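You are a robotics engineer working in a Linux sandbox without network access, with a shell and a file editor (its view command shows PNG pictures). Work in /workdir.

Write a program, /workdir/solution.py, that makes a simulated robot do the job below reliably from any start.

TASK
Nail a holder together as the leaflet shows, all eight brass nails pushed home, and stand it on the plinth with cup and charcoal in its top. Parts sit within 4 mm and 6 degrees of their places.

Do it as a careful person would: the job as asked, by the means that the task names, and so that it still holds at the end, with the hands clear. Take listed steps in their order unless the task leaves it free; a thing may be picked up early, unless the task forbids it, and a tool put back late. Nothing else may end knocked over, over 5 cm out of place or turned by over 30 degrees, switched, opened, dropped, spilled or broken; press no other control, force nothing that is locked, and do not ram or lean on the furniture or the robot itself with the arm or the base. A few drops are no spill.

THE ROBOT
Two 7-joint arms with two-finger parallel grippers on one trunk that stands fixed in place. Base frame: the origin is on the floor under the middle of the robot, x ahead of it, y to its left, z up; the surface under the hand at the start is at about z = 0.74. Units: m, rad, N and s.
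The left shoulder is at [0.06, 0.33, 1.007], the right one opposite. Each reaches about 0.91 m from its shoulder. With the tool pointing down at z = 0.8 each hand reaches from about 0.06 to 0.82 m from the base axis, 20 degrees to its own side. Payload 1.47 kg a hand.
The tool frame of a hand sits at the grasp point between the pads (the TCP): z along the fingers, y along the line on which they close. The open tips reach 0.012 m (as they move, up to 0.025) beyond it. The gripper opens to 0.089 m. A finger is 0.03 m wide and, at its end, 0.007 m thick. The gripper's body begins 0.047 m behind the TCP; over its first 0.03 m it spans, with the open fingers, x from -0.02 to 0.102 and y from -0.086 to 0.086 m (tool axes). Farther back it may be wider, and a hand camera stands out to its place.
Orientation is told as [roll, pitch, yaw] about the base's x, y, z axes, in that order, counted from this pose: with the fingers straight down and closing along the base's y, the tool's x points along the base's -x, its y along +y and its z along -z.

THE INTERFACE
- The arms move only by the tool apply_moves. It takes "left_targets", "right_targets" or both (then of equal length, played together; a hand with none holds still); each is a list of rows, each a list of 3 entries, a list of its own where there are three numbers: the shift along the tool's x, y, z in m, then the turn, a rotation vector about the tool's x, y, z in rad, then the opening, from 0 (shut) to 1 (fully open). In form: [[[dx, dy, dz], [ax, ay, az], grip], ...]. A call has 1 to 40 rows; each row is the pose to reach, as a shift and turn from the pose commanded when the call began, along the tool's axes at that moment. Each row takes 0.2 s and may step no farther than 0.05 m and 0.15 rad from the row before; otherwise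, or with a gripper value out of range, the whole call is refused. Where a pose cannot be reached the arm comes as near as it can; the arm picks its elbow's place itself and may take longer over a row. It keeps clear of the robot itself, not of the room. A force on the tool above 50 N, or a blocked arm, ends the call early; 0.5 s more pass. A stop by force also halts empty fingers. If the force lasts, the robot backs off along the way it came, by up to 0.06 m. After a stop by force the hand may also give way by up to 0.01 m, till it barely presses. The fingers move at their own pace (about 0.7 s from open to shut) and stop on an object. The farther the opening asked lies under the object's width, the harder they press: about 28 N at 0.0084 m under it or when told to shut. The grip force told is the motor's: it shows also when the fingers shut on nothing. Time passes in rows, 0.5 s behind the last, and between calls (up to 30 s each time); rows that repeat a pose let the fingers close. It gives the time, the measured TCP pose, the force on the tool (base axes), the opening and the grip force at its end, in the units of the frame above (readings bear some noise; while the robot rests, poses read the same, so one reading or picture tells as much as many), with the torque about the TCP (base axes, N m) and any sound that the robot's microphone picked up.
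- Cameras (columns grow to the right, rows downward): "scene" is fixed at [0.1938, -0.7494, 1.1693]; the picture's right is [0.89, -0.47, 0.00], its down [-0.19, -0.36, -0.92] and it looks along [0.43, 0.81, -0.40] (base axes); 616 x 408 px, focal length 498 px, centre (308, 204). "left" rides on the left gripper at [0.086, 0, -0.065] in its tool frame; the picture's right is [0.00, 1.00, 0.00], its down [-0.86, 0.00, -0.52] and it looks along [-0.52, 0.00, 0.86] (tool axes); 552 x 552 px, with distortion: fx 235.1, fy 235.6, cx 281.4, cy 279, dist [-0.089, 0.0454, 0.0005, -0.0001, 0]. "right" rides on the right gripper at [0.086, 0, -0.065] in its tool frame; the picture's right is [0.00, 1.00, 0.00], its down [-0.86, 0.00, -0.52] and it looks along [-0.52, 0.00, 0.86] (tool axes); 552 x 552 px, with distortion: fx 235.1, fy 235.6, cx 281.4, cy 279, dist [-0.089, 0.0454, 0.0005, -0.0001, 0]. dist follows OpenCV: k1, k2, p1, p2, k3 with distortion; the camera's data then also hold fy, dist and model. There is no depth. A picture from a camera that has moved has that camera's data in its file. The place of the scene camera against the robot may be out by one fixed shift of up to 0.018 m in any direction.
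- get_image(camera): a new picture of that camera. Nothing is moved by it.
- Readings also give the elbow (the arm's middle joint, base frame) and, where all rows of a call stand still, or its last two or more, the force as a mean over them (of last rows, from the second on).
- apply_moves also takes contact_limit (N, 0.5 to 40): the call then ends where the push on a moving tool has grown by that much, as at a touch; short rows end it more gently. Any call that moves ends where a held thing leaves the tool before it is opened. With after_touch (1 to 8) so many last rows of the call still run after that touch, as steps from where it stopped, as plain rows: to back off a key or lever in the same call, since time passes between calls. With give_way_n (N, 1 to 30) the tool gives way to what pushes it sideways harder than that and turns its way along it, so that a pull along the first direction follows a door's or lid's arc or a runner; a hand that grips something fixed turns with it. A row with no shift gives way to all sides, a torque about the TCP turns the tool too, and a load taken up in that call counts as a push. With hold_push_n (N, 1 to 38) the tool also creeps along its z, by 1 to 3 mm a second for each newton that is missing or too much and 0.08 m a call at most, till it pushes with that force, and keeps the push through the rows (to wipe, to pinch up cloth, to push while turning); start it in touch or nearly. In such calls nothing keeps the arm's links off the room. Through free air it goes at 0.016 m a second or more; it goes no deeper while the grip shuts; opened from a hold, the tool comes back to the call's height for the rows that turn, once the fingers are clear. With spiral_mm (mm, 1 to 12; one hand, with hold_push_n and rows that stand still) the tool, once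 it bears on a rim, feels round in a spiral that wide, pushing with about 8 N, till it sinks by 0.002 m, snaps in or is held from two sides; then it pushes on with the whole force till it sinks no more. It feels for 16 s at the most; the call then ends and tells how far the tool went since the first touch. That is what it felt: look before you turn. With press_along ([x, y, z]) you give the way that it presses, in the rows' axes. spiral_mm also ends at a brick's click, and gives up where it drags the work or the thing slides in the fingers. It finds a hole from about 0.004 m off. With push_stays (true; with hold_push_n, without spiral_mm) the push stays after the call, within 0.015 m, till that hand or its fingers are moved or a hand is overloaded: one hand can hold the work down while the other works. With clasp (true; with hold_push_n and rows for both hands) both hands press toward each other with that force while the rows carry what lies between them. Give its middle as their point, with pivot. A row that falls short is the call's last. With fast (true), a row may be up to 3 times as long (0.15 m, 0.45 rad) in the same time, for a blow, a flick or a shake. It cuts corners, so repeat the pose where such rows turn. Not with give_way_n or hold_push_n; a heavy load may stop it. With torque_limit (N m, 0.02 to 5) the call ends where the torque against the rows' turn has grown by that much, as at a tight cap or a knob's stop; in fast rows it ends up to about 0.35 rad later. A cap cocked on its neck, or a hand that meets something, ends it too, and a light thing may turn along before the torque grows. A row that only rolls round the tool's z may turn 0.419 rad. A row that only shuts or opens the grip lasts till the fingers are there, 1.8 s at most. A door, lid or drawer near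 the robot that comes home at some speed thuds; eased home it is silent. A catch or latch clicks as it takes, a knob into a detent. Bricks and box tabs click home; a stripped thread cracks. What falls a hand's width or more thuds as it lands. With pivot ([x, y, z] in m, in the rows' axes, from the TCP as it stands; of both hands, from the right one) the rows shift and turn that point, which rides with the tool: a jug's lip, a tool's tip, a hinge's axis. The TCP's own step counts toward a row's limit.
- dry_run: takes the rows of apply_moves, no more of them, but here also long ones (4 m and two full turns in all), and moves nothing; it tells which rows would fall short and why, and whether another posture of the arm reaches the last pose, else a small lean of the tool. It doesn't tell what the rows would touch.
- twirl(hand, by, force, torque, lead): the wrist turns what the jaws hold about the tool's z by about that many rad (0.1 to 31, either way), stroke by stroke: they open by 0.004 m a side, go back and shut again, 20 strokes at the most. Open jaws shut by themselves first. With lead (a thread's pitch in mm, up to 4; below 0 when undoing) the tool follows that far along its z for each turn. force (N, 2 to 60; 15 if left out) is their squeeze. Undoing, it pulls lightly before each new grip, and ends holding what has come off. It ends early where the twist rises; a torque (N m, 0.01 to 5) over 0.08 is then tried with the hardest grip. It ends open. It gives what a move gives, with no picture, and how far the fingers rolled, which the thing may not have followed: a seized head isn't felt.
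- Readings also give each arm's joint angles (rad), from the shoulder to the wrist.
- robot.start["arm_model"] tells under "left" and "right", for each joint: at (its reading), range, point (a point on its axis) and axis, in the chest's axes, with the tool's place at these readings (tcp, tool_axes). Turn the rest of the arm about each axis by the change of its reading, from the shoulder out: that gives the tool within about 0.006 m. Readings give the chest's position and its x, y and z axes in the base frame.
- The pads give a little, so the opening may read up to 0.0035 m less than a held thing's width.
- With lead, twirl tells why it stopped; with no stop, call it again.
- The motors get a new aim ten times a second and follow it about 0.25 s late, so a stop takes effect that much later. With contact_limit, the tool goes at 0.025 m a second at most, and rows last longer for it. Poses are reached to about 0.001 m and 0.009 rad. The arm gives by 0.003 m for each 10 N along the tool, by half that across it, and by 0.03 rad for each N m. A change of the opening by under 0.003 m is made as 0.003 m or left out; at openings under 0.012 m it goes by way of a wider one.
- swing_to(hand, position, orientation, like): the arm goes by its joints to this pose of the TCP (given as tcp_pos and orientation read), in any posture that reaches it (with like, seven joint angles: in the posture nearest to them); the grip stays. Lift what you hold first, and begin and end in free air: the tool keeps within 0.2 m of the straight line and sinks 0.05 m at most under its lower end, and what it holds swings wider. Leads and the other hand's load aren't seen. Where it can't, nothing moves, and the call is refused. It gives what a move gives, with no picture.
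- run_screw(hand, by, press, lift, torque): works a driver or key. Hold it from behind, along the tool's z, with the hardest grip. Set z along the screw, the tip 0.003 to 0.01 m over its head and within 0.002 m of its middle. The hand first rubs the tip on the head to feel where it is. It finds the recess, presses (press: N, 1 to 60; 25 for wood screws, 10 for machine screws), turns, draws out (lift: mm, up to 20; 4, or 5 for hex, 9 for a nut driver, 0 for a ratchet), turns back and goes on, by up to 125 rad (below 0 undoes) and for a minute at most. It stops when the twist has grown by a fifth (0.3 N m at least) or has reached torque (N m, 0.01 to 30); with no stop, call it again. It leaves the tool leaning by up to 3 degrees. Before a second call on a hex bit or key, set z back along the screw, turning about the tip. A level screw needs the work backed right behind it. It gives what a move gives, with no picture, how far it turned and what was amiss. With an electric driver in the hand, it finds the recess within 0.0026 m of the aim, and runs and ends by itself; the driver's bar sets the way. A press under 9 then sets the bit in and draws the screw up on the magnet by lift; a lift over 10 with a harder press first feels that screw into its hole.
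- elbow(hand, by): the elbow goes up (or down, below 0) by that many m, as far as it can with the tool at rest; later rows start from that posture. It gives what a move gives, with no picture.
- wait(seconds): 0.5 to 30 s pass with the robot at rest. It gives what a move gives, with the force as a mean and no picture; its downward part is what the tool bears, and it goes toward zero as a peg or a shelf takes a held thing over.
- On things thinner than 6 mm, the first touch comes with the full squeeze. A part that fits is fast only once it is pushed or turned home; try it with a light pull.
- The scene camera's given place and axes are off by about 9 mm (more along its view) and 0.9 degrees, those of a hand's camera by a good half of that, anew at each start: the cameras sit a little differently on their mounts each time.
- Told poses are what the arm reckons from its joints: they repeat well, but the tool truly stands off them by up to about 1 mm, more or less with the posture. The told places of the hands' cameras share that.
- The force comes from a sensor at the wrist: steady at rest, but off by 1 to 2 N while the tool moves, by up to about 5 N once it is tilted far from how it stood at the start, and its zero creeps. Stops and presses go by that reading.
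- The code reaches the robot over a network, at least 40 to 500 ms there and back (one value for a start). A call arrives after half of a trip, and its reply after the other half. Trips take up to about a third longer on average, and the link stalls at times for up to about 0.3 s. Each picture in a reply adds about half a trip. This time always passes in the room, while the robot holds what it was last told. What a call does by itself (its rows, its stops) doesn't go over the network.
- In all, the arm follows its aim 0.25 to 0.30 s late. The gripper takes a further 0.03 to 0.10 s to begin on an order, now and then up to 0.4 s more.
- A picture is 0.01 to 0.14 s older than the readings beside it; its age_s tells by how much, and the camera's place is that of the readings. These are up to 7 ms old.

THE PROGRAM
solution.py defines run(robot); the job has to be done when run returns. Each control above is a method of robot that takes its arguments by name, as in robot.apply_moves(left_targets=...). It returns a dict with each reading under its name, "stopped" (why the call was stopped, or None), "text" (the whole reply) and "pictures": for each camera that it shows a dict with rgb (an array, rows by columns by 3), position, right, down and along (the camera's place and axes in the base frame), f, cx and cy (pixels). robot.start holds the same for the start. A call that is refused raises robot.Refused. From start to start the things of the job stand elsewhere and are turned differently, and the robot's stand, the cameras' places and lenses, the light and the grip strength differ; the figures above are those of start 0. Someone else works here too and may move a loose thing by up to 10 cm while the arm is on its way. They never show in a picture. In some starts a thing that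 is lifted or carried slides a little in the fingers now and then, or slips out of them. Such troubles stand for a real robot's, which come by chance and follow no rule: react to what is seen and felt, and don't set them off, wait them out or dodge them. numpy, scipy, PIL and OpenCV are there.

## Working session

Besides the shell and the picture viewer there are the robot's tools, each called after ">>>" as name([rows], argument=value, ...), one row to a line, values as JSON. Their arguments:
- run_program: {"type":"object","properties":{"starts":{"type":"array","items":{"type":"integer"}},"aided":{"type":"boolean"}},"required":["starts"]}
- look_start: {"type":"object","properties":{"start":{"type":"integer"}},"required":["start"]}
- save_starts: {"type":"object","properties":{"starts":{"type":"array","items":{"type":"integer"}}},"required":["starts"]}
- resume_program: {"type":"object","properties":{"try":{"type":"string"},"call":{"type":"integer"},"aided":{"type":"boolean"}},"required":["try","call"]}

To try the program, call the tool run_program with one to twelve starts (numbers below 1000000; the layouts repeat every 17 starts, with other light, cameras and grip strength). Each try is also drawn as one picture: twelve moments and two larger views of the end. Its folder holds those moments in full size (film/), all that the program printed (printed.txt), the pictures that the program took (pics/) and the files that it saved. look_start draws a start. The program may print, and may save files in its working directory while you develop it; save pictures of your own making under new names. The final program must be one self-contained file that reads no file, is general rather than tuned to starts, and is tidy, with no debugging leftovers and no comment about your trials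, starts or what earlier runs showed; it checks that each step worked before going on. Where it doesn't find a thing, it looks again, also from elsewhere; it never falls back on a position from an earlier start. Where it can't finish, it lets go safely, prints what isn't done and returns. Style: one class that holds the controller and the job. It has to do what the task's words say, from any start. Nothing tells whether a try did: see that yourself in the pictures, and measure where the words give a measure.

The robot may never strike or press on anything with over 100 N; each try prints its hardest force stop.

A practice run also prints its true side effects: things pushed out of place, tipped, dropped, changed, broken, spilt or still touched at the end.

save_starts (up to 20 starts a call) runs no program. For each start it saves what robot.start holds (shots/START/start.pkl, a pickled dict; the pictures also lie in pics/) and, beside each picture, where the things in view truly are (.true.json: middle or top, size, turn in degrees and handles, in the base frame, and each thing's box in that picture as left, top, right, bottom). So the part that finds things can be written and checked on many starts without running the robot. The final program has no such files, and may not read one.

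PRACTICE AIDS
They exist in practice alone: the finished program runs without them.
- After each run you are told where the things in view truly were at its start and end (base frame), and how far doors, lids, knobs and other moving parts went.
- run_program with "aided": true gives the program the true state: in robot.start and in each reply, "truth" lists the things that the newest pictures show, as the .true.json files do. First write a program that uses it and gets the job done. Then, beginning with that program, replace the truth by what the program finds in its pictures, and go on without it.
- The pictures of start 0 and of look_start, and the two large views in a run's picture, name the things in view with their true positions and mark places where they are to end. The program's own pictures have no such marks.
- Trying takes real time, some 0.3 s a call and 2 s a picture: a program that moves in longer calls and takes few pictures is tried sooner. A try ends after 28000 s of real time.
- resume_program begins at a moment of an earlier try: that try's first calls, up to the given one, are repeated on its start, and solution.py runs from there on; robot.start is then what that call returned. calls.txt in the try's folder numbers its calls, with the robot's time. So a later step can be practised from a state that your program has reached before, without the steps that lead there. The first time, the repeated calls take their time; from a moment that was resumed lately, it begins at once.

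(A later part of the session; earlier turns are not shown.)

```bash
cd /workdir && dev/G 041_start240 0 330 170 | head -120
```

```text
#0 0s === STEP find the things
#25 32s calibrated right 0.77 <[533.4 170.2 740] [0 -0 0.1]> <[2.1 -0.8 8.8] [0.4 0.3 0.2]>
#25 32s calibrated left 0.78 <[533.1 170 740] [0 0 -0.2]> <[-2.3 4 3.1] [0.3 -0.3 0.3]>
#25 32s located keyhole panel 1 0.79 <[550.8 537.5 763.9] [0 -0 -0.5]>
#25 32s located keyhole panel 2 0.73 <[550.2 412.6 764] [-0 -0 -0.3]>
#25 32s located side panel 1 0.56 <[366.4 443.6 779.8] [-0 -3.5 107.6]>
#25 32s located side panel 2 0.55 <[412.6 457.9 780.3] [-0 -3.5 107.6]>
#25 32s located plinth 0.57 <[563.8 -67.5 739.7] [0 0 100]>
#25 32s located nail block 0.67 <[412.2 -120.1 739.7] [-0 -0 0.1]>
#25 32s located cup 0.44 <[633.4 -208.8 739.9] [-0 -0 63]>
#25 32s located charcoal 0.51 <[546.3 -199.9 748.2] [0 -0 8.1]>
#25 32s nail 0.24 0.95 <[351.2 24.1 744.5] [-134.2 90 0]>
#25 32s nail 0.23 0.95 <[415.3 -256 744.5] [-8.4 90 0]>
#25 32s nail 0.23 0.94 <[387.8 77.4 744.5] [-111.5 90 0]>
#25 32s nail 0.23 0.96 <[523.1 -271.9 744.5] [-100 90 0]>
#25 32s nail 0.21 0.93 <[600.7 13.3 744.5] [13.6 90 0]>
#25 32s nail 0.21 0.94 <[476.4 -138.8 744.5] [91.4 90 0]>
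#25 32s nail 0.19 0.91 <[552.7 -158.7 744.5] [-74 90 0]>
#25 32s nail 0.19 0.95 <[633.3 103.8 744.5] [117.9 90 0]>
#25 32s === STEP stand side panel 1 in bay A
#25 32s fetch side panel 1 left 0.7 g1 left 0.0 g1
#27 63s refit side panel 1 0.90 <[366.3 443.2 780.6] [-0 -3.6 107.4]> by[-0.10 -0.34 0.78] [0.02 -0.02 -0.14]
#36 77s refit side panel 1 0.88 <[533.2 282.9 892.4] [-0.2 -0.3 4.6]> by[0.21 -0.10 0.02] [-0.00 0.21 0.14]
#36 77s base 0.80 <[-0.4 -0.1 0] [0 -0 -0]>
#43 91s base 0.75 <[-0.5 0.3 0.1] [0.1 -0 -0]>
#43 91s sits side panel 1 0.92 <[0.4 -0.7 0.1] [-0 -0.1 -0.1]>
#43 91s === STEP stand side panel 2 in bay A
#43 91s fetch side panel 2 left 0.3 g1 left 0.0 g1
#45 95s refit side panel 2 0.87 <[411.9 457.4 780.4] [-0 -3.5 107.2]> by[-0.67 -0.49 0.09] [-0.00 0.00 -0.35]
#55 112s refit side panel 2 0.90 <[533.8 207.6 892.2] [-0.2 -0.6 -4.8]> by[0.24 -0.10 -0.13] [0.00 0.50 0.05]
#55 112s base 0.79 <[-0.3 -0 -0] [0 -0 -0.1]>
#62 125s base 0.77 <[-0.4 0.2 -0.1] [0 -0 -0.1]>
#62 125s sits side panel 2 0.87 <[0.3 -0 0.4] [0.1 -0.1 -0]>
#62 125s === STEP lay keyhole panel 1 on
#62 125s fetch keyhole panel 1 left 0.2 g1 left 0.7 g1
#65 129s refit keyhole panel 1 0.92 <[550.1 537.7 763.4] [0 -0 -0.5]> by[-0.69 0.27 -0.50] [-0.00 0.00 0.02]
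#73 143s refit keyhole panel 1 0.89 <[533.2 244.9 859.6] [-0 -3.6 0.1]> by[0.23 0.00 -0.03] [0.00 -0.01 -0.15]
#73 143s base 0.73 <[-0.2 -0.1 -0.2] [0 -0 -0.1]>
#79 152s base 0.77 <[-0.2 0.1 0.2] [0 -0 -0.1]>
#79 152s sits keyhole panel 1 0.88 <[-0 -0.4 -0.3] [-0.1 0 -0.2]>
#79 152s === STEP push nail 1 home in keyhole panel 1
#79 152s pinch? 17.91 <[641.2 96.7 765.9] [0.8 3.7 6.7]> [5.37 0.24 31.46] []
#79 152s pinch? 25.17 <[638.9 104.5 769.5] [7.2 -18.1 48.1]> [12.61 0.03 15.47] []
#79 152s pinch? 32.56 <[633.3 109 767.6] [-0.1 -13.8 90.3]> [11.56 0.00 13.99] []
#79 152s pinch? 53.64 <[639.9 103.6 770.2] [8.4 16.6 139.4]> [-12.65 0.02 25.52] []
#79 152s pinch? 33.61 <[633.6 104.4 768.5] [1 26.4 -134.2]> [-13.18 -0.01 13.73] []
#79 152s pinch? 33.79 <[634.5 110.4 767.4] [-0.4 11.4 -94.9]> [-11.95 -0.02 13.68] []
#79 152s pinch? 37.11 <[633.7 105.5 768.5] [0.7 24.5 -85.9]> [-13.37 -0.05 15.00] []
#79 152s pinch? 19.28 <[644.2 102.7 765.1] [-0 7.9 -0.6]> [7.71 0.02 43.71] [np.float64(25.8)]
#79 152s aside nail 8 left 25.75 114
#82 188s refit nail 8 0.96 <[633.7 103.6 744.6] [-44.8 90 -162.5]> by[0.34 -0.23 0.14] [-0.00 0.03 0.21]
#85 194s TROUBLE the left hand met something 
#115 237s fallen nail 0.20 [633.17 103.05 744.5] 0.91 <[632.9 103.6 744.5] [116.9 90 0]>
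#115 237s pinch? 18.70 <[641.2 96.9 766] [1.1 3.7 6.6]> [5.85 0.22 30.84] []
#115 237s pinch? 25.94 <[637.2 107.6 768] [-0.1 -18 48.8]> [14.37 0.04 13.61] []
#115 237s pinch? 32.95 <[632.8 108.8 767.6] [-0.2 -13.7 90.6]> [11.57 -0.00 13.08] []
#115 237s pinch? 50.48 <[620.6 98.5 767.5] [8.4 0.1 136.8]> [5.46 -0.36 43.77] []
#115 237s pinch? 36.53 <[634.7 103.8 768.9] [-2.4 26.2 -141.3]> [-14.11 0.00 17.47] []
#115 237s pinch? 34.81 <[633.1 109.9 767.3] [-0.6 10.5 -89.8]> [-11.13 0.00 13.13] []
#115 237s pinch? 34.49 <[633.1 110.8 766.9] [-0 8.9 -89.3]> [-11.21 -0.01 13.91] []
#115 237s pinch? 19.28 <[644.4 102 765.3] [0.1 7 0]> [8.63 0.03 40.62] []
#115 237s push? 81.32 <[-27.7 -19 20.9] [-23 0.2 61.2]> [23.99 24.11 0] -0.00
#115 237s push? 22.88 <[2.6 -21 21.5] [-9.5 3 87.6]> [0.60 12.31 0] -0.00
#115 237s push? 24.44 <[5.3 -18.7 21.7] [-11.9 -3.3 74.2]> [-0.55 13.58 0] -0.00
#115 237s push? 45.02 <[11.2 -24.2 21.4] [7.3 -2.9 -107.9]> [-14.25 6.50 0] 0.01
#115 237s push? 27.12 <[10.4 13.6 23.5] [-12.7 -15 101.6]> [-7.23 -7.00 0] -0
#115 237s push? 25.82 <[4.9 13.3 21.5] [-8.6 3.1 121.9]> [-1.76 -13.30 0] 0.00
#115 237s push? 54.90 <[-11.7 19.2 23.1] [-25.7 -14.4 74.4]> [12.51 -37.70 0] 0.00
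#115 237s push? 44.76 <[-4.5 13.6 23.6] [-6.8 -19.3 95.4]> [13.91 -10.13 0] 0.00
#120 276s refit fallen nail 9 0.92 <[634.2 104.1 745] [69.7 89.9 -47.2]> by[1.24 0.57 0.51] [-0.08 -0.08 0.00]
#150 324s fallen nail 0.20 [630.69 103.63 744.5] 0.92 <[630.8 105.8 744.5] [110.4 90 0]>
#150 324s pinch? 21.51 <[644.5 102.6 765.4] [0.1 7.1 0.1]> [10.80 0.08 39.65] []
#150 324s pinch? 38.80 <[636.8 108.1 769] [5.5 -17.4 47.1]> [13.85 0.02 12.43] []
#150 324s pinch? 48.94 <[617.4 110.2 767.5] [8.5 0 115.5]> [9.72 -0.31 43.75] []
#150 324s pinch? 48.08 <[628.2 98.5 767.9] [0 33.8 166]> [-15.69 -0.25 30.00] []
#150 324s pinch? 39.93 <[633.5 104.9 769.3] [-4.4 25.9 -142.3]> [-13.91 -0.02 15.38] []
#150 324s pinch? 49.59 <[638.4 110.7 767.6] [-0.5 13.5 -111]> [-13.60 -0.24 20.94] []
#150 324s pinch? 48.72 <[631.9 104.9 768.6] [-1.6 29.3 -88.9]> [-13.06 -0.03 12.06] []
#150 324s pinch? 19.67 <[641.4 103.4 765.1] [-0 5.8 -5.8]> [8.38 0.03 40.83] []
#150 324s push? 70.43 <[-10.2 11 24] [-20 -30.6 65.3]> [10.41 1.93 0] 0.01
#150 324s push? 26.70 <[6.3 -23.8 21.5] [-10.8 -2.6 69.3]> [0.20 11.31 0] -0.00
#150 324s push? 26.91 <[12 -30.7 22.2] [12.8 5.9 9.6]> [-0.59 20.31 0] -0.01
#150 324s push? 29.67 <[13 -17.3 21.1] [-8.1 -1.4 93.7]> [-7.93 6.79 0] 0.00
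#150 324s push? 29.79 <[15.2 -0.9 22.9] [-8.8 -11.7 82.3]> [-10.20 -1.52 0] 0.00
#150 324s push? 34.62 <[4.7 15.3 21.8] [0.6 8.9 -90.3]> [-0.30 -38.39 0] 0.00
#150 324s push? 39.56 <[-6.7 15.3 23.1] [17.3 11.6 -99.4]> [3.15 -35.15 0] -0.00
#150 324s push? 38.59 <[2.5 15.7 22.3] [-15.1 -6.5 115]> [8.60 -7.48 0] 0.01
#154 364s refit fallen nail 10 0.95 <[631.2 106.3 744.4] [-8 90 -115.5]> by[0.37 0.47 -0.07] [-0.02 0.01 2.83]
#187 421s fallen nail 0.21 [630.68 104.25 744.5] 0.94 <[631 106 744.5] [107.9 90 0]>
#187 421s pinch? 20.73 <[640.6 105 764.4] [-0.9 0.3 1.1]> [9.43 0.03 39.93] []
#187 421s pinch? 33.72 <[637.4 108.7 769.2] [6 -18 44.8]> [14.86 -0.00 12.81] []
#187 421s pinch? 46.17 <[632 108.2 768.2] [0.2 -21 91.4]> [11.96 0.07 12.91] []
#187 421s pinch? 50.75 <[636.8 103.1 766.4] [-0 12.8 172.8]> [-11.70 -0.05 39.25] []
#187 421s pinch? 40.57 <[633.9 105.2 769.3] [-4.6 25.9 -141.7]> [-14.15 -0.03 15.81] []
#187 421s pinch? 50.86 <[632.1 108.5 768.5] [-1 -25.1 -91.4]> [8.96 -0.04 13.11] []
#187 421s pinch? 45.56 <[631.6 112.8 767.6] [-1.2 12 -90.1]> [-12.28 -0.00 12.06] []
#187 421s pinch? 13.05 <[639.3 104.7 763.8] [-0.2 -0.2 -0.1]> [8.35 0.03 42.92] [np.float64(19.9)]
#187 421s aside fallen nail 11 left 19.85 108
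#192 461s refit fallen nail 11 0.92 <[631.4 105.9 744.5] [-155.6 90 94.5]> by[0.41 -0.15 -0.03] [0.02 0.00 -1.93]
#195 468s TROUBLE the left hand met something 
#223 509s fallen nail 0.17 [630.93 103.88 744.5] 0.93 <[631 106.1 744.5] [108.9 90 0]>
#223 509s pinch? 25.44 <[642.6 104.1 766.6] [-3.8 1.2 5.3]> [10.83 0.19 24.02] []
#223 509s pinch? 37.14 <[638.2 107.5 769.2] [5.2 -18.3 46.7]> [14.54 0.12 15.94] []
#223 509s pinch? 43.30 <[631.4 113.2 766.7] [0.1 -7.6 90.1]> [10.51 0.02 12.23] []
#223 509s pinch? 48.85 <[627.2 98.9 768] [0.2 33.5 166.2]> [-14.10 -0.27 29.11] []
#223 509s pinch? 43.33 <[629.7 101.8 768.3] [-1.2 35.3 -154.3]> [-14.09 -0.13 20.78] []
#223 509s pinch? 44.44 <[632.5 112.6 767.4] [-1.3 10.2 -91]> [-11.17 -0.06 12.93] []
#223 509s pinch? 50.26 <[625 97 767.6] [-8.5 -0.2 -49.1]> [2.98 0.32 43.59] []
#223 509s pinch? 12.68 <[640.1 104.9 763.8] [-0.3 -0.6 0]> [9.32 0.03 43.55] [np.float64(19.5)]
#223 509s aside fallen nail 12 left 19.51 108
#228 549s refit fallen nail 12 0.91 <[631.6 105.4 744.8] [177.8 89.9 68.5]> by[0.58 -0.70 0.28] [0.05 -0.02 -0.45]
#231 556s TROUBLE the left hand met something 
#258 594s fallen nail 0.20 [631.10 104.88 744.5] 0.92 <[630.7 105.7 744.5] [107.6 90 0]>
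#258 594s push? 20.47 <[-30.5 -13.6 23.7] [-7.6 33.4 -119.6]> [50.00 0.87 0] -0.00
#258 594s push? 28.78 <[16.1 -27.6 22.8] [28.8 -14.2 10.9]> [0.28 11.82 0] -0.01
#258 594s push? 23.48 <[22.8 -25.4 21] [6.9 -1.2 -97.8]> [-12.04 13.07 0] -0.00
#258 594s push? 22.68 <[28.8 -23.6 23.6] [21.2 17.5 -10.2]> [-14.32 7.77 0] 0.00
#258 594s push? 12.66 <[34.9 -10.5 24.1] [-13 29.2 -137.3]> [-58.92 -3.02 0] 0.00
#258 594s push? 31.29 <[23.3 -5.4 24] [23.1 28.2 -21.8]> [-9.97 -12.79 0] 0.01
#258 594s push? 37.94 <[-10.9 -6.7 23.4] [-1 -26.9 83.9]> [10.65 -10.50 0] -0.01
```

```bash
cd /workdir && cat src/h_handle.py src/i_carry.py
```

```text
    # Choosing hands and grips

    def ways(self, item, poses, grips, putting=False, hands=(LEFT, RIGHT)):
        """The ways in which a hand can hold a thing at any of the (cost, pose) pairs, the best first."""
        ways, others = [], self.others(item.name, "table")
        for grip in sorted(grips, key=lambda grip: grip.cost):
            if sum(way.cost < grip.cost for way in ways) > 60 and not putting:
                break
            rise, opening = (grip.rise, grip.release) if putting else (np.eye(4), grip.opening)
            tools = np.array([rise @ pose @ grip.tool for _, pose in poses])
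            possible = clearance(tools, opening, [self.things["table"]]) > -MM
            if not possible.any() or clearance([grip.tool], opening, [thing("", item.shape, np.eye(4))])[0] < -MM:
                continue
            for (cost, pose), tool, room in zip(itertools.compress(poses, possible), tools[possible], access(tools[possible], opening, others)):
                for hand in hands if room > 0 else ():
                    crossing = 7 * max(-SIDE[hand] * tool[1, 3] - 0.05, 0) + 30 * max(0.36 - norm(tool[:2, 3] - self.arm[OTHER[hand]].point[0, :2]), 0)
                    effort = self.plan(hand, [ways_out(tool), tool], haste=0.1 * (self.load[hand] is item))[0]
                    if effort < np.inf:
                        ways.append(SimpleNamespace(cost=cost + grip.cost + squeeze(room) + crossing + effort, hand=hand, grip=grip, pose=pose))
        return sorted(ways, key=lambda way: way.cost)

    def picks(self, item, grips):
        """The ways to pick a thing up, or the way in which it is held. Awkward ways don't count for a nail."""
        holds = [SimpleNamespace(cost=0, hand=hand, grip=item.grip) for hand in OTHER if self.load[hand] is item]
        return holds or [way for way in self.ways(item, [(0, item.pose @ twin) for twin in item.kind.twins], grips)
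                         if item.shape is not NAIL or way.cost < 8 + self.variety]

    def choose(self, item, targets):
        """The best ways to hold a thing one after the other, from picking it up to having it at a target."""
        def cost(chain):
            return sum(way.cost for way in chain) + 4 * sum(a.hand != b.hand for a, b in zip(chain, chain[1:]))

        def judge(chain):
            return 0 if chain[-2].hand == chain[-1].hand or can_pass(chain[-2].grip, chain[-1].grip) else np.inf

        kind = item.kind
        for first, between, last in ((kind.grips, [], kind.grips), (kind.all_grips, kind.between, kind.last)):
            chains = [[pick] for pick in self.picks(item, first)]
            chains += [[pick, SimpleNamespace(cost=grip.cost, hand=OTHER[pick.hand], grip=grip)]
                       for pick, in chains for grip in between if can_pass(pick.grip, grip)]
            last = [*last, item.grip] if item.grip and item.shape is not NAIL else last
            puts = {(put.hand, id(put.grip)): put for put in self.ways(item, targets, last if chains else [], True)[::-1]}
            chains = [chain + [put] for chain in chains for put in puts.values() if put.hand != chain[-1].hand or put.grip is chain[-1].grip]
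            best = self.cheapest([(cost(chain), chain) for chain in chains], judge)
            if best:
                return best
        return None

    def best_target(self, hand, targets):
        """The one of the (cost, pose) targets that a hand can best bring its load to."""
        load = self.load[hand]
        ways = self.ways(load, targets, [load.grip], True, [hand])
        if not ways:
            raise Trouble(f"there is no room to put the {load.name}")
        return self.cheapest([(way.cost, way.pose) for way in ways])

    def open_spots(self, item, count):
        """(Cost, point) pairs on the table that both hands reach well, with room for a thing and away from the edge."""
        jig = self.things["jig"].pose
        grid = ground_grid(TABLE[0] + 0.05, TABLE[1] - 0.05, 0.01).reshape(-1, 2)
        points = carry(jig, at_height(grid, 0.005))
        room = gaps(points, self.others(item.name, "table")) - min(item.size, 0.06)
        far = np.max([norm(points[:, :2] - arm.point[0, :2]) for arm in self.arm.values()], 0)
        inside = grid[:, 0] - TABLE[0, 0]
        costs = (15 * norm(points[:, :2] - HANDY) + 150 * (0.04 - room).clip(0) + np.where(room > 0.015, 0, np.inf)
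                 + 30 * (0.11 - inside).clip(0) + 100 * (item.size - inside).clip(0) + 100 * (far - 0.72).clip(0))
        spots = []
        while len(spots) < count and costs.min() < np.inf:
            spots.append((costs.min(), at_height(points[costs.argmin(), :2], TABLE_TOP)))
            costs[norm(points - spots[-1][1]) < 0.07] = np.inf
        return spots

    def meeting(self, giver, grip, first):
        """Where a hand best holds out its load for its partner to come by way of a first pose and grip it."""
        taker, load = OTHER[giver], self.load[giver]
        relative = load.pose @ grip.tool
        facing = unit(relative[:3, 2] - [0, 0, 1]) * SIDE[giver]
        upright = turn_between(facing, [0, 1, 0]) @ shift(*-carry(relative, [0, 0, 0.02]))
        spots = self.open_spots(load, 5)
        spots += [(spots[0][0] + 8, (self.things["jig"].pose[0, 3] + x, 0, TABLE_TOP)) for x in (-0.14, -0.05)]
        options = []
        for (cost, spot), z, yaw, roll, pitch in itertools.product(spots, (0.06, 0.1, 0.15, 0.21, 0.28), both_ways(25), both_ways(25), range(0, 360, 30)):
            pose = shift(*spot) @ shift(z=z) @ turn(z=yaw * DEG) @ turn(x=roll * DEG) @ turn(y=pitch * DEG) @ upright
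            pointing = pose[:3, 2] + (pose @ relative)[:3, 2]
            options.append((cost / 2 + 12 * z + (abs(yaw) + abs(roll)) / 80 + norm(pointing) - pointing @ [0.4, 0, -0.9], pose))

        def judge(pose):
            taking = [pose @ load.pose @ first, pose @ relative]
            rooms = clearance([pose], load.width, self.others(), load), clearance(taking, grip.opening, self.others())
            if np.concatenate(rooms).min() < 0.03:
                return np.inf
            cost = self.plan(giver, [pose, pose @ shift(z=-0.07)], haste=0.04)[0]
            return cost + self.plan(taker, taking, haste=0.01)[0] - 1.5 if cost < np.inf else cost

        pose = self.cheapest(options, judge)
        if pose is None:
            raise Trouble(f"the hands can't meet to pass the {load.name}")
        return pose

    def strain(self, poses):
        """The cost of poses that are too far for either arm."""
        return 500 * max(min(max(overreach(arm, pose) for pose in poses) for arm in self.arm.values()) + 0.02, 0)

    def best_pinch(self, item):
        """The best way to catch a nail in a tight place, however it then sits in the fingers.

        Its head should lie midway between them, as it rolls off when one finger comes first.
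        """
        def stance(numbers):
            roll, lean, yaw, aside, off, opening = numbers
            tool = turn(z=yaw) @ turn(roll, lean) @ DOWN
            tips = carry(tool, (aside, off * opening, tip_reach(opening)))
            lowest = carry(tool, hand_probes(round(opening / MM))[0])[:, 2].min()
            return placed(tool, (*(head - tips)[:2], body[:, 2].min() - lowest)), opening

        def fault(numbers):
            tool, opening = stance(numbers)
            aside, off, depth = (carry(inverse(tool), head) - (0, 0, tip_reach(opening))) / MM
            cover = min(-depth, 15.5 - abs(aside), 0.85 * (13 - abs(aside)) - 0.53 * depth)
            return (squeeze(access(shift(z=2 * MM) @ tool[None], opening, others)[0]) + squeeze(1.5 * gaps(body, [hand_at(tool, opening)]).min() - MM)
                    + max(4.5 - cover, 0) ** 2 + 0.4 * abs(off) + 4 * (tool[:3, 1] @ item.pose[:3, 2]) ** 2 + 20 * abs(numbers[0]) + 40 * opening + self.strain([tool]))

        head, others, ways = item.pose[:3, 3], self.others(item.name, "table"), []
        body = carry(item.pose, np.vstack([NAIL.corners, NAIL_BALLS[:, :3]]))
        for yaw in np.arange(8) * np.pi / 4:
            bounds = [(-0.15, 0.15), (-0.7, 0.7), (yaw, yaw + 0.8), (-0.016, 0.016), (-0.4, 0.4), (0.012, 0.044)]
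            best = differential_evolution(fault, bounds, maxiter=40, popsize=5, rng=self.chance, polish=False)
            tool, opening = stance(best.x)
            grip = grips_at(inverse(item.pose) @ shift(z=1.5 * MM) @ tool @ shift(z=tip_reach(12 * MM)), 12, opening / MM, cost=best.fun, play=11)[0]
            ways += self.ways(item, [(0, item.pose)], [grip])
            self.log("pinch?", best.fun, tool @ DOWN, best.x[3:] * (1000, 1, 1000), [round(way.cost, 1) for way in ways if way.grip is grip])  #dev
        return self.cheapest([(way.cost, way) for way in ways if way.grip.cost < 25])

    def best_push(self, item):
        """The best push on a thing: the hand, its pose from the thing's middle, and its way."""
        def stroke(numbers):
            roll, lean, yaw, bearing, aside, back, far = numbers
            tool = turn(roll, lean) @ turn(z=yaw) @ DOWN
            tips = carry(tool, hand_probes(0)[0])
            weights = np.exp(-tips[:, 2] / (4 * MM))
            lowest = np.r_[np.average(tips[:, :2], 0, weights), tips[:, 2].min() - body[:, 2].min()]
            start, end = carry(turn(z=bearing), [(-back, aside, 0), (far - back, aside, 0)])
            return shift(*start - lowest) @ tool, end - start

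        def stages(tool, way):
            return [shift(*middle + part * way + (0, 0, 2 * MM)) @ tool for part in np.linspace(0, 1, 9)]

        def fault(numbers):
            tool, way = stroke(numbers)
            tools = stages(tool, way)
            touch = gaps(body - np.linspace(0, way, 20)[:, None], [hand_at(shift(z=-2 * MM) @ tool, 0)])
            shove = way * np.maximum.accumulate(touch[:, heavy].min(1) < 0).mean()
            free = gaps(middle + body * (1, 1, 0.3) + np.linspace(0, shove, 4)[1:, None], others).min(1)
            return (squeeze(min(clearance(tools, 0, others).min(), 2 * touch[0].min())) + self.strain(tools[::8]) + 4 * norm(numbers[:2])
                    + 6 * abs(numbers[4]) / item.size + 300 * abs(0.035 - norm(shove)) + 20 * (not shove.any())
                    + (0.03 - free).clip(0) @ (80, 80, 200) + (-free).clip(0).sum() / MM + 100 * (norm((middle + shove)[:2] - HANDY) - norm(middle[:2] - HANDY)))

        def judge(option):
            hand, tool, way = option
            tools = stages(tool, way)
            astray = norm((middle + way)[:2] - HANDY) > max(norm(middle[:2] - HANDY), 0.42)
            if astray or clearance(tools, 0, others).min() < 0:
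                return np.inf
            return self.plan(hand, [shift(z=0.07) @ tools[0], *tools[::8]])[0]

        middle, others, options = item.pose[:3, 3], self.others(item.name, "table"), []
        outline = np.vstack([item.shape.corners, edge_samples(item.shape, item.size / 5).points])
        body = carry(item.pose, outline) - middle
        heavy = norm(body) < (1.5 * HEAD_RADIUS if item.shape is NAIL else np.inf)
        for bearing in np.arange(8) * np.pi / 4:
            bounds = [(-0.7, 0.7), (-0.7, 0.7), (-4, 4), (bearing, bearing + 0.8), (-item.size, item.size), (0, item.size + 0.02), (0.01, 0.06)]
            best = differential_evolution(fault, bounds, maxiter=40, popsize=5, rng=self.chance, polish=False)
            options += [(best.fun, (hand, *stroke(best.x))) for hand in OTHER]
            self.log("push?", best.fun, stroke(best.x)[0] @ DOWN, stroke(best.x)[1] / MM, best.x[4])  #dev
        best = self.cheapest(options, judge)
        if not best:
            raise Trouble(f"there is no way to shift the {item.name}")
        return best

    # Taking, passing and putting

    def refit(self, item, views, spread, frame=None):
        """Corrects a thing's pose from the views. Tells whether they show it there; a hidden nail is taken on trust."""
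        loads = [self.held(hand) for hand, load in self.load.items() if load and load.name != item.name]
        around = solids_of(self.others(item.name, "table") + loads)
        if item.shape is NAIL:
            balls = carry(item.pose, NAIL_BALLS[:, :3])
            screens = [planes for planes in around if item.name in self.things and gap_to(balls - (0, 0, 6 * MM), [planes]).min() > 0]
            if screens and not any(in_sight(view, balls, grown(screens, MM)).mean() > 0.6 for view in views):
                return True
            patches = [patch_of(view, balls, 11 * MM, grown(screens, MM)) for view in views]
            steps = np.vstack([np.zeros(6), self.chance.normal(0, 0.35, (400, 6)) * spread])
            fit = fit_loose_nail if item.name in self.things else functools.partial(fit_nail, frame=frame)
            pose, agreement = fit(patches, [nudged(item.pose, step, frame) for step in steps], spread)
        else:
            steps = self.chance.normal(0, 0.6, (25, 6)) if item.name in self.things else self.chance.normal(0, 0.7, (300, 6))
            pose, agreement = best_fit(views, item.shape, item.pose, spread, around, frame, steps)
        self.log("refit", item.name, agreement, pose, "by", (pose[:3, 3] - item.pose[:3, 3]) @ (np.eye(4) if frame is None else frame)[:3, :3] / MM, rotvec(pose @ inverse(item.pose)) @ (np.eye(4) if frame is None else frame)[:3, :3] / DEG)  #dev
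        shown = agreement > (max(0.56 - 0.02 * self.variety, 0.45) if item.name in self.things else 0.45)
        if shown:
            item.pose = pose
        return shown

    def confirm(self, item, views, spread):
        if not self.refit(item, views, spread):
            item.lost = True
            raise Trouble(f"the {item.name} isn't where it was")

    def check(self, name):
        """Looks whether a thing still stands where it did."""
        item = self.things[name]
        self.confirm(item, self.looks_at([item.pose[:3, 3]] * 2, 0.22, (np.pi / 2, np.pi)), LYING)

    def held(self, hand):
        load = self.load[hand]
        return thing(load.name, load.shape, self.measured(hand) @ load.pose)

    def measure_load(self, hand, views, spread=None, frame=shift(z=0.02)):
        """Corrects how a load sits in a hand, by shifts along and turns about the axes of a frame on the tool."""
        item, tool = self.held(hand), self.measured(hand)
        usual = PINCHED if self.width(hand) < 0.02 else SPANNED if item.size > 0.07 or self.variety else SUNK
        if not self.refit(item, views, spread or usual, tool @ frame):
            raise Trouble(f"the {item.name} isn't to be seen in the {hand} hand")
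        self.load[hand].pose = inverse(tool) @ item.pose

    def inspect(self, hand):
        """Has the other hand look at a load from the side, which shows even a far turn in the fingers."""
        partner, load, middle, across = OTHER[hand], self.load[hand], self.held(hand).pose[:3, 3], self.aim[hand][:3, 1]
        along = unit(across * np.sign(across @ (middle - self.arm[partner].point[0])) - (0, 0, 0.7))
        views = [self.picture(hand)]
        self.set_fingers(partner, WIDE_OPEN)
        with contextlib.suppress(NoWay):
            views.append(self.look(partner, middle, 0.22, np.arctan2(along[1], along[0]), along))
        with contextlib.suppress(Trouble):
            self.measure_load(hand, views, TURNED)
        load.grip = SimpleNamespace(**{**vars(load.grip), "tool": inverse(load.pose)})

    def reach(self, hand, tool, force=5, slack=2.5 * MM):
        """Feels its way to a pose, and goes back if it meets something before."""
        start = self.aim[hand]
        arrived = self.move(hand, tool, slack + 3 * MM, contact_limit=force)
        if not arrived and not close(self.aim[hand], tool, slack, 0.05):
            self.move(hand, start)
            raise Trouble(f"the {hand} hand met something")

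    def grasp(self, hand, item, grip):
        width = self.set_fingers(hand, grip.width - grip.play - 8 * MM)
        if abs(width - grip.width) > grip.play:
            self.set_fingers(hand, grip.opening)
            raise Trouble(f"the {hand} hand missed the {item.name}")
        pose = inverse(self.measured(hand)) @ item.pose @ grip.tool
        load = self.load[hand] = thing(item.name, item.shape, shift(pose[0, 3], 0, pose[2, 3]) @ inverse(grip.tool))
        load.width, load.grip = width, grip

    def let_go(self, hand):
        load, self.load[hand] = self.load[hand], None
        self.set_fingers(hand, load.grip.release)

    def hover(self, hand, tool, least, opening=None):
        """Takes a hand close to a pose, with a straight way left. Gives the shift from that pose."""
        self.make_way(OTHER[hand], tool)
        pose = self.clear_of(hand, tool, 10 * MM, least, opening)
        self.travel(hand, pose, tool)
        return pose @ inverse(tool)

    def take(self, item, way):
        """Picks a thing up. Till that has worked, it counts as lost."""
        hand, grip = way.hand, way.grip
        item.pose = way.pose
        self.set_fingers(hand, WIDE_OPEN)
        offset = self.hover(hand, item.pose @ grip.tool, 0.04, grip.opening)
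        self.confirm(item, [self.picture(hand)], LYING)
        tool = (item.pose if sure(grip) else way.pose) @ grip.tool
        room = access(tool[None], grip.opening, self.others(item.name, "table"))[0]
        if room < -MM or not close(tool @ inverse(grip.tool), item.pose, 3 * MM, 0.2):
            raise Trouble(f"the {item.name} lies otherwise than it seemed")
        self.opening[hand], item.lost = grip.opening, True
        self.move(hand, offset @ tool)
        ground = self.others(item.name) if item.shape is NAIL else [self.things["table"]]
        if clearance([tool], grip.opening, ground)[0] < 2.5 * MM:
            self.reach(hand, shift(z=-3.5 * MM) @ tool, 3, 6 * MM)
        else:
            self.reach(hand, tool)
        self.grasp(hand, item, grip)
        self.taken_from = self.things.pop(item.name).pose
        self.move(hand, self.clear_of(hand, tool, 10 * MM, 0.04), contact_limit=15)

    def hand_over(self, giver, grip):
        taker, load, spread, frame = OTHER[giver], self.load[giver], LOOSE, shift(z=0.02)
        if load.shape is NAIL:
            tilt = 0.6 if load.width > HEAD_RADIUS else 0
            spread, frame = [0.01, 0.01, 0.01, tilt, tilt, 0], load.pose
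        else:
            self.measure_load(giver, [self.picture(giver)])
        near = grip.tool @ shift(z=-0.02 - 0.45 * load.size)
        far = near @ shift(x=-0.075, z=-0.03)
        pose = self.meeting(giver, grip, far)
        self.set_fingers(taker, grip.opening)
        self.make_way(taker, pose)
        self.travel(giver, pose, pose @ shift(z=-0.07))
        item = self.held(giver)
        self.travel(taker, item.pose @ far, item.pose @ grip.tool)
        views = [self.picture(taker)]
        self.move(taker, item.pose @ near)
        self.measure_load(giver, views + [self.picture(taker)], spread, frame)
        item = self.held(giver)
        self.move(taker, item.pose @ near)
        self.reach(taker, item.pose @ grip.tool, 4, 3 * MM)
        self.grasp(taker, item, grip)
        self.let_go(giver)
        self.move(giver, pose @ shift(z=-0.07))

    def fetch(self, item, targets):
        """Gets a thing into a hand that can bring it to one of the (cost, pose) targets. Gives hand and pose."""
        for load in self.load.values():
            if load and load is not item:
                self.find_again(self.set_aside(load))
        for _ in range(6):
            chain = self.choose(item, targets)
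            if chain:
                self.log("fetch", item.name, *[f"{way.hand} {way.cost:.1f} g{([g is way.grip for g in item.kind.all_grips] + [True]).index(True)}" for way in chain])  #dev
                if not self.load[chain[0].hand]:
                    self.take(item, chain[0])
                for giver, taker in zip(chain, chain[1:]):
                    if giver.hand != taker.hand:
                        self.hand_over(giver.hand, taker.grip)
                return chain[-1].hand, self.best_target(chain[-1].hand, targets)
            if not self.ways(item, targets, item.kind.grips, True):
                break
            item = self.set_aside(item)
            item = self.find_again(item) if item.lost else item
        raise Trouble(f"there is no way to hold the {item.name}")

    def set_aside(self, item):
        """Lays a thing on a free part of the table that is easy to reach. If it can't be gripped, it is pushed."""
        pick = self.cheapest([(way.cost, way) for way in self.picks(item, item.kind.all_grips)])
        if not pick and item.shape is NAIL and self.variety % 4 < 3:
            pick = self.best_pinch(item)
        if not pick:
            return self.dislodge(item)
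        self.log("aside", item.name, pick.hand, pick.cost, ([g is pick.grip for g in item.kind.all_grips] + [True]).index(True))  #dev
        if not self.load[pick.hand]:
            self.take(item, pick)
        load, targets = self.load[pick.hand], []
        for extra, pose in ((0, self.held(pick.hand).pose), (3, DOWN @ load.pose)):
            foot, tips = (-(points @ pose[2, :3]).min() for points in (item.shape.corners, carry(load.grip.tool, hand_shape(load.width).corners)))
            targets += [(cost + extra + max(tips - foot, 0) / MM, shift(*spot) @ turn(z=yaw * DEG) @ placed(pose, (0, 0, max(foot, tips) + 0.5 * MM)))
                        for cost, spot in self.open_spots(item, 5) for yaw in range(0, 360, 45)]
        tool = self.best_target(pick.hand, targets) @ inverse(load.pose)
        self.hover(pick.hand, tool, 0.03)
        item = self.set_down(pick.hand, tool, 25 * MM)
        item.lost = True
        return item

    def dislodge(self, item):
        """Pushes a thing out of a tight place. A nail at the foot of the plinth is freed by pushing that away."""
        plinth = self.things["plinth"]
        if item.shape is not NAIL or gaps(item.pose[None, :3, 3], [plinth])[0] > 12 * MM:
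            return self.push(item)
        self.find_again(self.push(plinth))
        item.lost = True
        return item

    def push(self, item):
        """Pushes a thing toward the open with the shut finger tips."""
        hand, tool, way = self.best_push(item)
        self.set_fingers(hand, WIDE_OPEN)
        offset = self.hover(hand, shift(*item.pose[:3, 3]) @ tool, 0.04, MM)
        self.confirm(item, [self.picture(hand)], LYING)
        tool, item.lost = shift(*item.pose[:3, 3]) @ tool, True
        self.opening[hand] = 0
        self.move(hand, offset @ tool)
        self.reach(hand, shift(z=-3 * MM) @ tool, 3, 6 * MM)
        self.move(hand, shift(z=MM) @ placed(tool, self.measured(hand)[:3, 3]))
        self.move(hand, shift(*way) @ self.aim[hand], 1, 2 * MM, contact_limit=8)
        self.move(hand, self.clear_of(hand, self.aim[hand], AIR, 0.05), contact_limit=15)
        return item

    def set_down(self, hand, tool, slack, bears=True):
        """Lowers a load to a pose or till it bears on something near it, and lets it go there."""
        load, start, width = self.load[hand], self.aim[hand], self.width(hand)
        deepest = shift(z=-(slack + 4 * MM) * bears) @ tool
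        self.move(hand, deepest, 2 * slack + 6 * MM, contact_limit=10 if load.size > 0.07 else 4)
        if not close(self.measured(hand), tool, slack + MM, 0.1) or abs(self.width(hand) - width) > slack / 5:
            self.move(hand, start)
            raise Trouble(f"the {load.name} doesn't come to rest where it should")
        self.move(hand, shift(z=self.measured(hand)[2, 3] - self.aim[hand][2, 3]) @ self.aim[hand])
        item = self.note(load.name, load.shape, self.held(hand).pose)
        self.let_go(hand)
        self.move(hand, self.clear_of(hand, self.aim[hand], AIR, 0.05), contact_limit=10)
        if self.room(hand, [self.aim[hand]], WIDE_OPEN)[0] > 5 * MM:
            self.set_fingers(hand, WIDE_OPEN)
        return item

    def base_in(self, views, base, insist=False):
        """Where the views show a thing that something is put on. The jig is fixed, so it tells how the arm is off."""
        around = solids_of(self.others(base.name, "table") + [self.held(hand) for hand in OTHER if self.load[hand]])
        if base.kind:
            insist = insist and edges_shown(views, base.shape, base.pose, around) > 0.09
            (self.confirm if insist else self.refit)(base, views, LYING)
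            return base.pose
        pose, agreement, _ = fit_pose(views, base.shape, base.pose, SLIGHT, around, (10, 7, 5, 3, 2, 1.5))
        self.log("base", agreement, inverse(base.pose) @ pose)  #dev
        return pose if agreement > 0.45 else base.pose

    def check_supports(self, load, target):
        """Has the free hand look whether the things that a load is to rest on are still there."""
        outline = carry(target, edge_samples(load.shape, 5 * MM).points)
        supports = [item for item in self.others() if item.kind and item.shape is not NAIL and gaps(outline, [item]).min() < 3 * MM]
        views = self.looks_at([target[:3, 3]] * 2) if supports else []
        for item in supports:
            self.confirm(item, views, SEATED)

    def seated(self, item, base, place, views):
        """Whether the views show a thing in its place on a base."""
        target = self.base_in(views, base) @ place
        item.pose, agreement, _ = fit_pose(views, item.shape, target, SEATED, solids_of(self.others(item.name, "table")), (4, 3, 2, 1.5))
        self.log("sits", item.name, agreement, inverse(target) @ item.pose)  #dev
        return (agreement > 0.6 or self.refit(item, views, LOOSE)) and sits(item, target)

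    def place(self, name, base, *places):
        """Brings a thing to any of its places on a base, unless it is there."""
        base, item = self.things[base], self.things.get(name)
        if item and any(sits(item, base.pose @ place, 5 * MM) for place in places):
            return
        hand, target = self.fetch(item or self.load[LEFT] or self.load[RIGHT], [(0, base.pose @ place) for place in places])
        load, place = self.load[hand], inverse(base.pose) @ target
        if self.variety % 3 == 2:
            self.check_supports(load, target)
        offset = self.hover(hand, load.grip.rise @ target @ inverse(load.pose), 0.02)
        views, before = [self.picture(hand)], load.pose
        self.measure_load(hand, views)
        if load.width < 0.02 and not close(load.pose, before, 2 * MM, 2 * DEG):
            self.inspect(hand)
            self.make_way(OTHER[hand], target @ inverse(load.pose))
        seen = self.base_in(views, base, self.variety % 2 == 0)
        tool = load.grip.rise @ seen @ place @ inverse(load.pose)
        if access(tool[None], load.width, self.others())[0] < -3 * MM:
            raise Trouble(f"the {name} has turned so that the hand has no room")
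        self.move(hand, shift(z=-5 * MM) @ offset @ tool)
        item = self.set_down(hand, tool, 3.5 * MM, not load.grip.rise[2, 3])
        views = [self.picture(hand)]
        if not self.seated(item, base, place, views):
            views += self.looks_at([item.pose[:3, 3] + offset for offset in 4 * AROUND[::2]], 0.2)
            if not self.seated(item, base, place, views):
                self.confirm(item, views, LOOSE)
                raise Trouble(f"the {name} doesn't sit in its place")
```

```bash
cd /workdir && dev/L 041_start240 79 86 260 | grep -v "pinch?"; echo; dev/L 041_start240 188 196 260| grep -v "pinch?"; grep -n "truly\|true" runs/041_start240/*.txt | head; ls runs/041_start240 | head -30
```

```text
#79 152s pic 21 l place<persist
#79 152s base 0.7733 <[-0.2 0.1 0.2] [0 -0 -0.1]>
#79 152s sits keyhole panel 1 0.8818 <[-0 -0.4 -0.3] [-0.1 0 -0.2]>
#79 152s === STATE 79 after lay keyhole panel 1 on
#79 152s === STEP push nail 1 home in keyhole panel 1
#79 152s aside nail 8 left 25.7568 114
#80 186s swing l <[651 102.2 886.6] [-0 8 -0.4]> e [-0.1 -0.4 0.5] F [-0.5 -0.2 0.5] w 88.9 0.1 q [0 0.8 0.5 1.1 -0.3 1.4 -2.6]
#81 188s move l <[651.3 102.6 816.6] [-0 8 -0.4]> e [0.2 -0 0.5] F [-0.1 -0.2 0.7] w 88.9 0
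#82 188s pic 22 l take<set_aside
#82 188s refit nail 8 0.9687 <[633.7 103.6 744.6] [-44.8 90 -162.5]> by [0.3499 -0.2317 0.1447] [-0.0097 0.0309 0.2157]
#83 190s move l <[651.3 102.6 816.5] [-0 8 -0.3]> e [0.2 -0 0.4] F [-0.3 -0.3 0.6] w 43.6 0
#84 192s move l <[645.1 102.7 772.5] [-0 8 -0.3]> e [0.9 0 9.4] F [-0.9 -0.2 0.8] w 43.6 0.1 stopped in row 5 (left hand): CONTACT
#85 194s move l <[651.1 102.3 816.8] [0 8 -0.4]> e [-0 -0.3 0.7] F [-0.4 -0.4 0.5] w 43.6 0
#85 194s TROUBLE the left hand met something 
#85 194s === STATE 85 trouble
#86 195s move l <[651 102.6 896.5] [0 7.9 -0.3]> e [-0.1 -0 0.4] F [-0.5 0.1 0] w 43.6 0

#188 452s move l <[612.6 90.1 882.6] [0 0.2 -60.9]> e [-0.4 0.3 -0.6] F [-0.5 -0.4 0.5] w 88.9 0.1
#189 454s swing l <[611.5 90.6 899.6] [0.7 -3.9 -60.5]> e [0.4 0.4 -0.2] F [-0.2 -0.3 0.3] w 88.9 0 q [0.4 0.5 -0 1.6 0.1 1 2.4]
#190 460s swing l <[638.8 104.4 885] [-0.1 -0.1 -0.1]> e [-0.5 -0.3 -0.3] F [-0.5 -0.3 0.4] w 88.9 0.1 q [-0 0.6 0.5 1.5 -0.3 1.1 -2.6]
#191 461s move l <[639.2 104.2 870.5] [-0.1 -0.1 0]> e [-0.1 -0.5 0.2] F [-0.2 -0.7 0.9] w 88.9 0.1
#192 461s pic 52 l take<set_aside
#192 461s refit fallen nail 11 0.9218 <[631.4 105.9 744.5] [-155.6 90 94.5]> by [0.4117 -0.1517 -0.0347] [0.0237 0.0023 -1.9309]
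#193 462s move l <[639.2 104.6 870.4] [-0.1 -0.1 0]> e [-0.1 -0.1 0.1] F [-0.2 -0.5 0.7] w 42.9 0.2
#194 466s move l <[639.3 104.2 795.8] [-0.1 -0.1 0]> e [0 -0.5 34] F [-0.2 -0.5 1.2] w 42.9 0.1 stopped in row 5 (left hand): CONTACT
#195 468s move l <[639.2 104.4 869.5] [-0.1 -0.1 0]> e [-0.1 -0.3 -0.8] F [-0.4 -0.3 0.4] w 42.9 0.1
#195 468s TROUBLE the left hand met something 
#195 468s === STATE 195 trouble
#196 470s move l <[639 104.3 895.1] [-0.1 -0.1 0]> e [-0.2 -0.5 -0.2] F [-0.5 -0.7 0.4] w 42.9 0
calls.txt
film
film.png
log.txt
p000.pkl
p001.pkl
p002.pkl
p003.pkl
p004.pkl
p005.pkl
p006.pkl
p007.pkl
p008.pkl
p009.pkl
p010.pkl
p011.pkl
p012.pkl
p013.pkl
p014.pkl
p015.pkl
p016.pkl
p017.pkl
p018.pkl
p019.pkl
p020.pkl
p021.pkl
p022.pkl
p023.pkl
p024.pkl
p025.pkl
```

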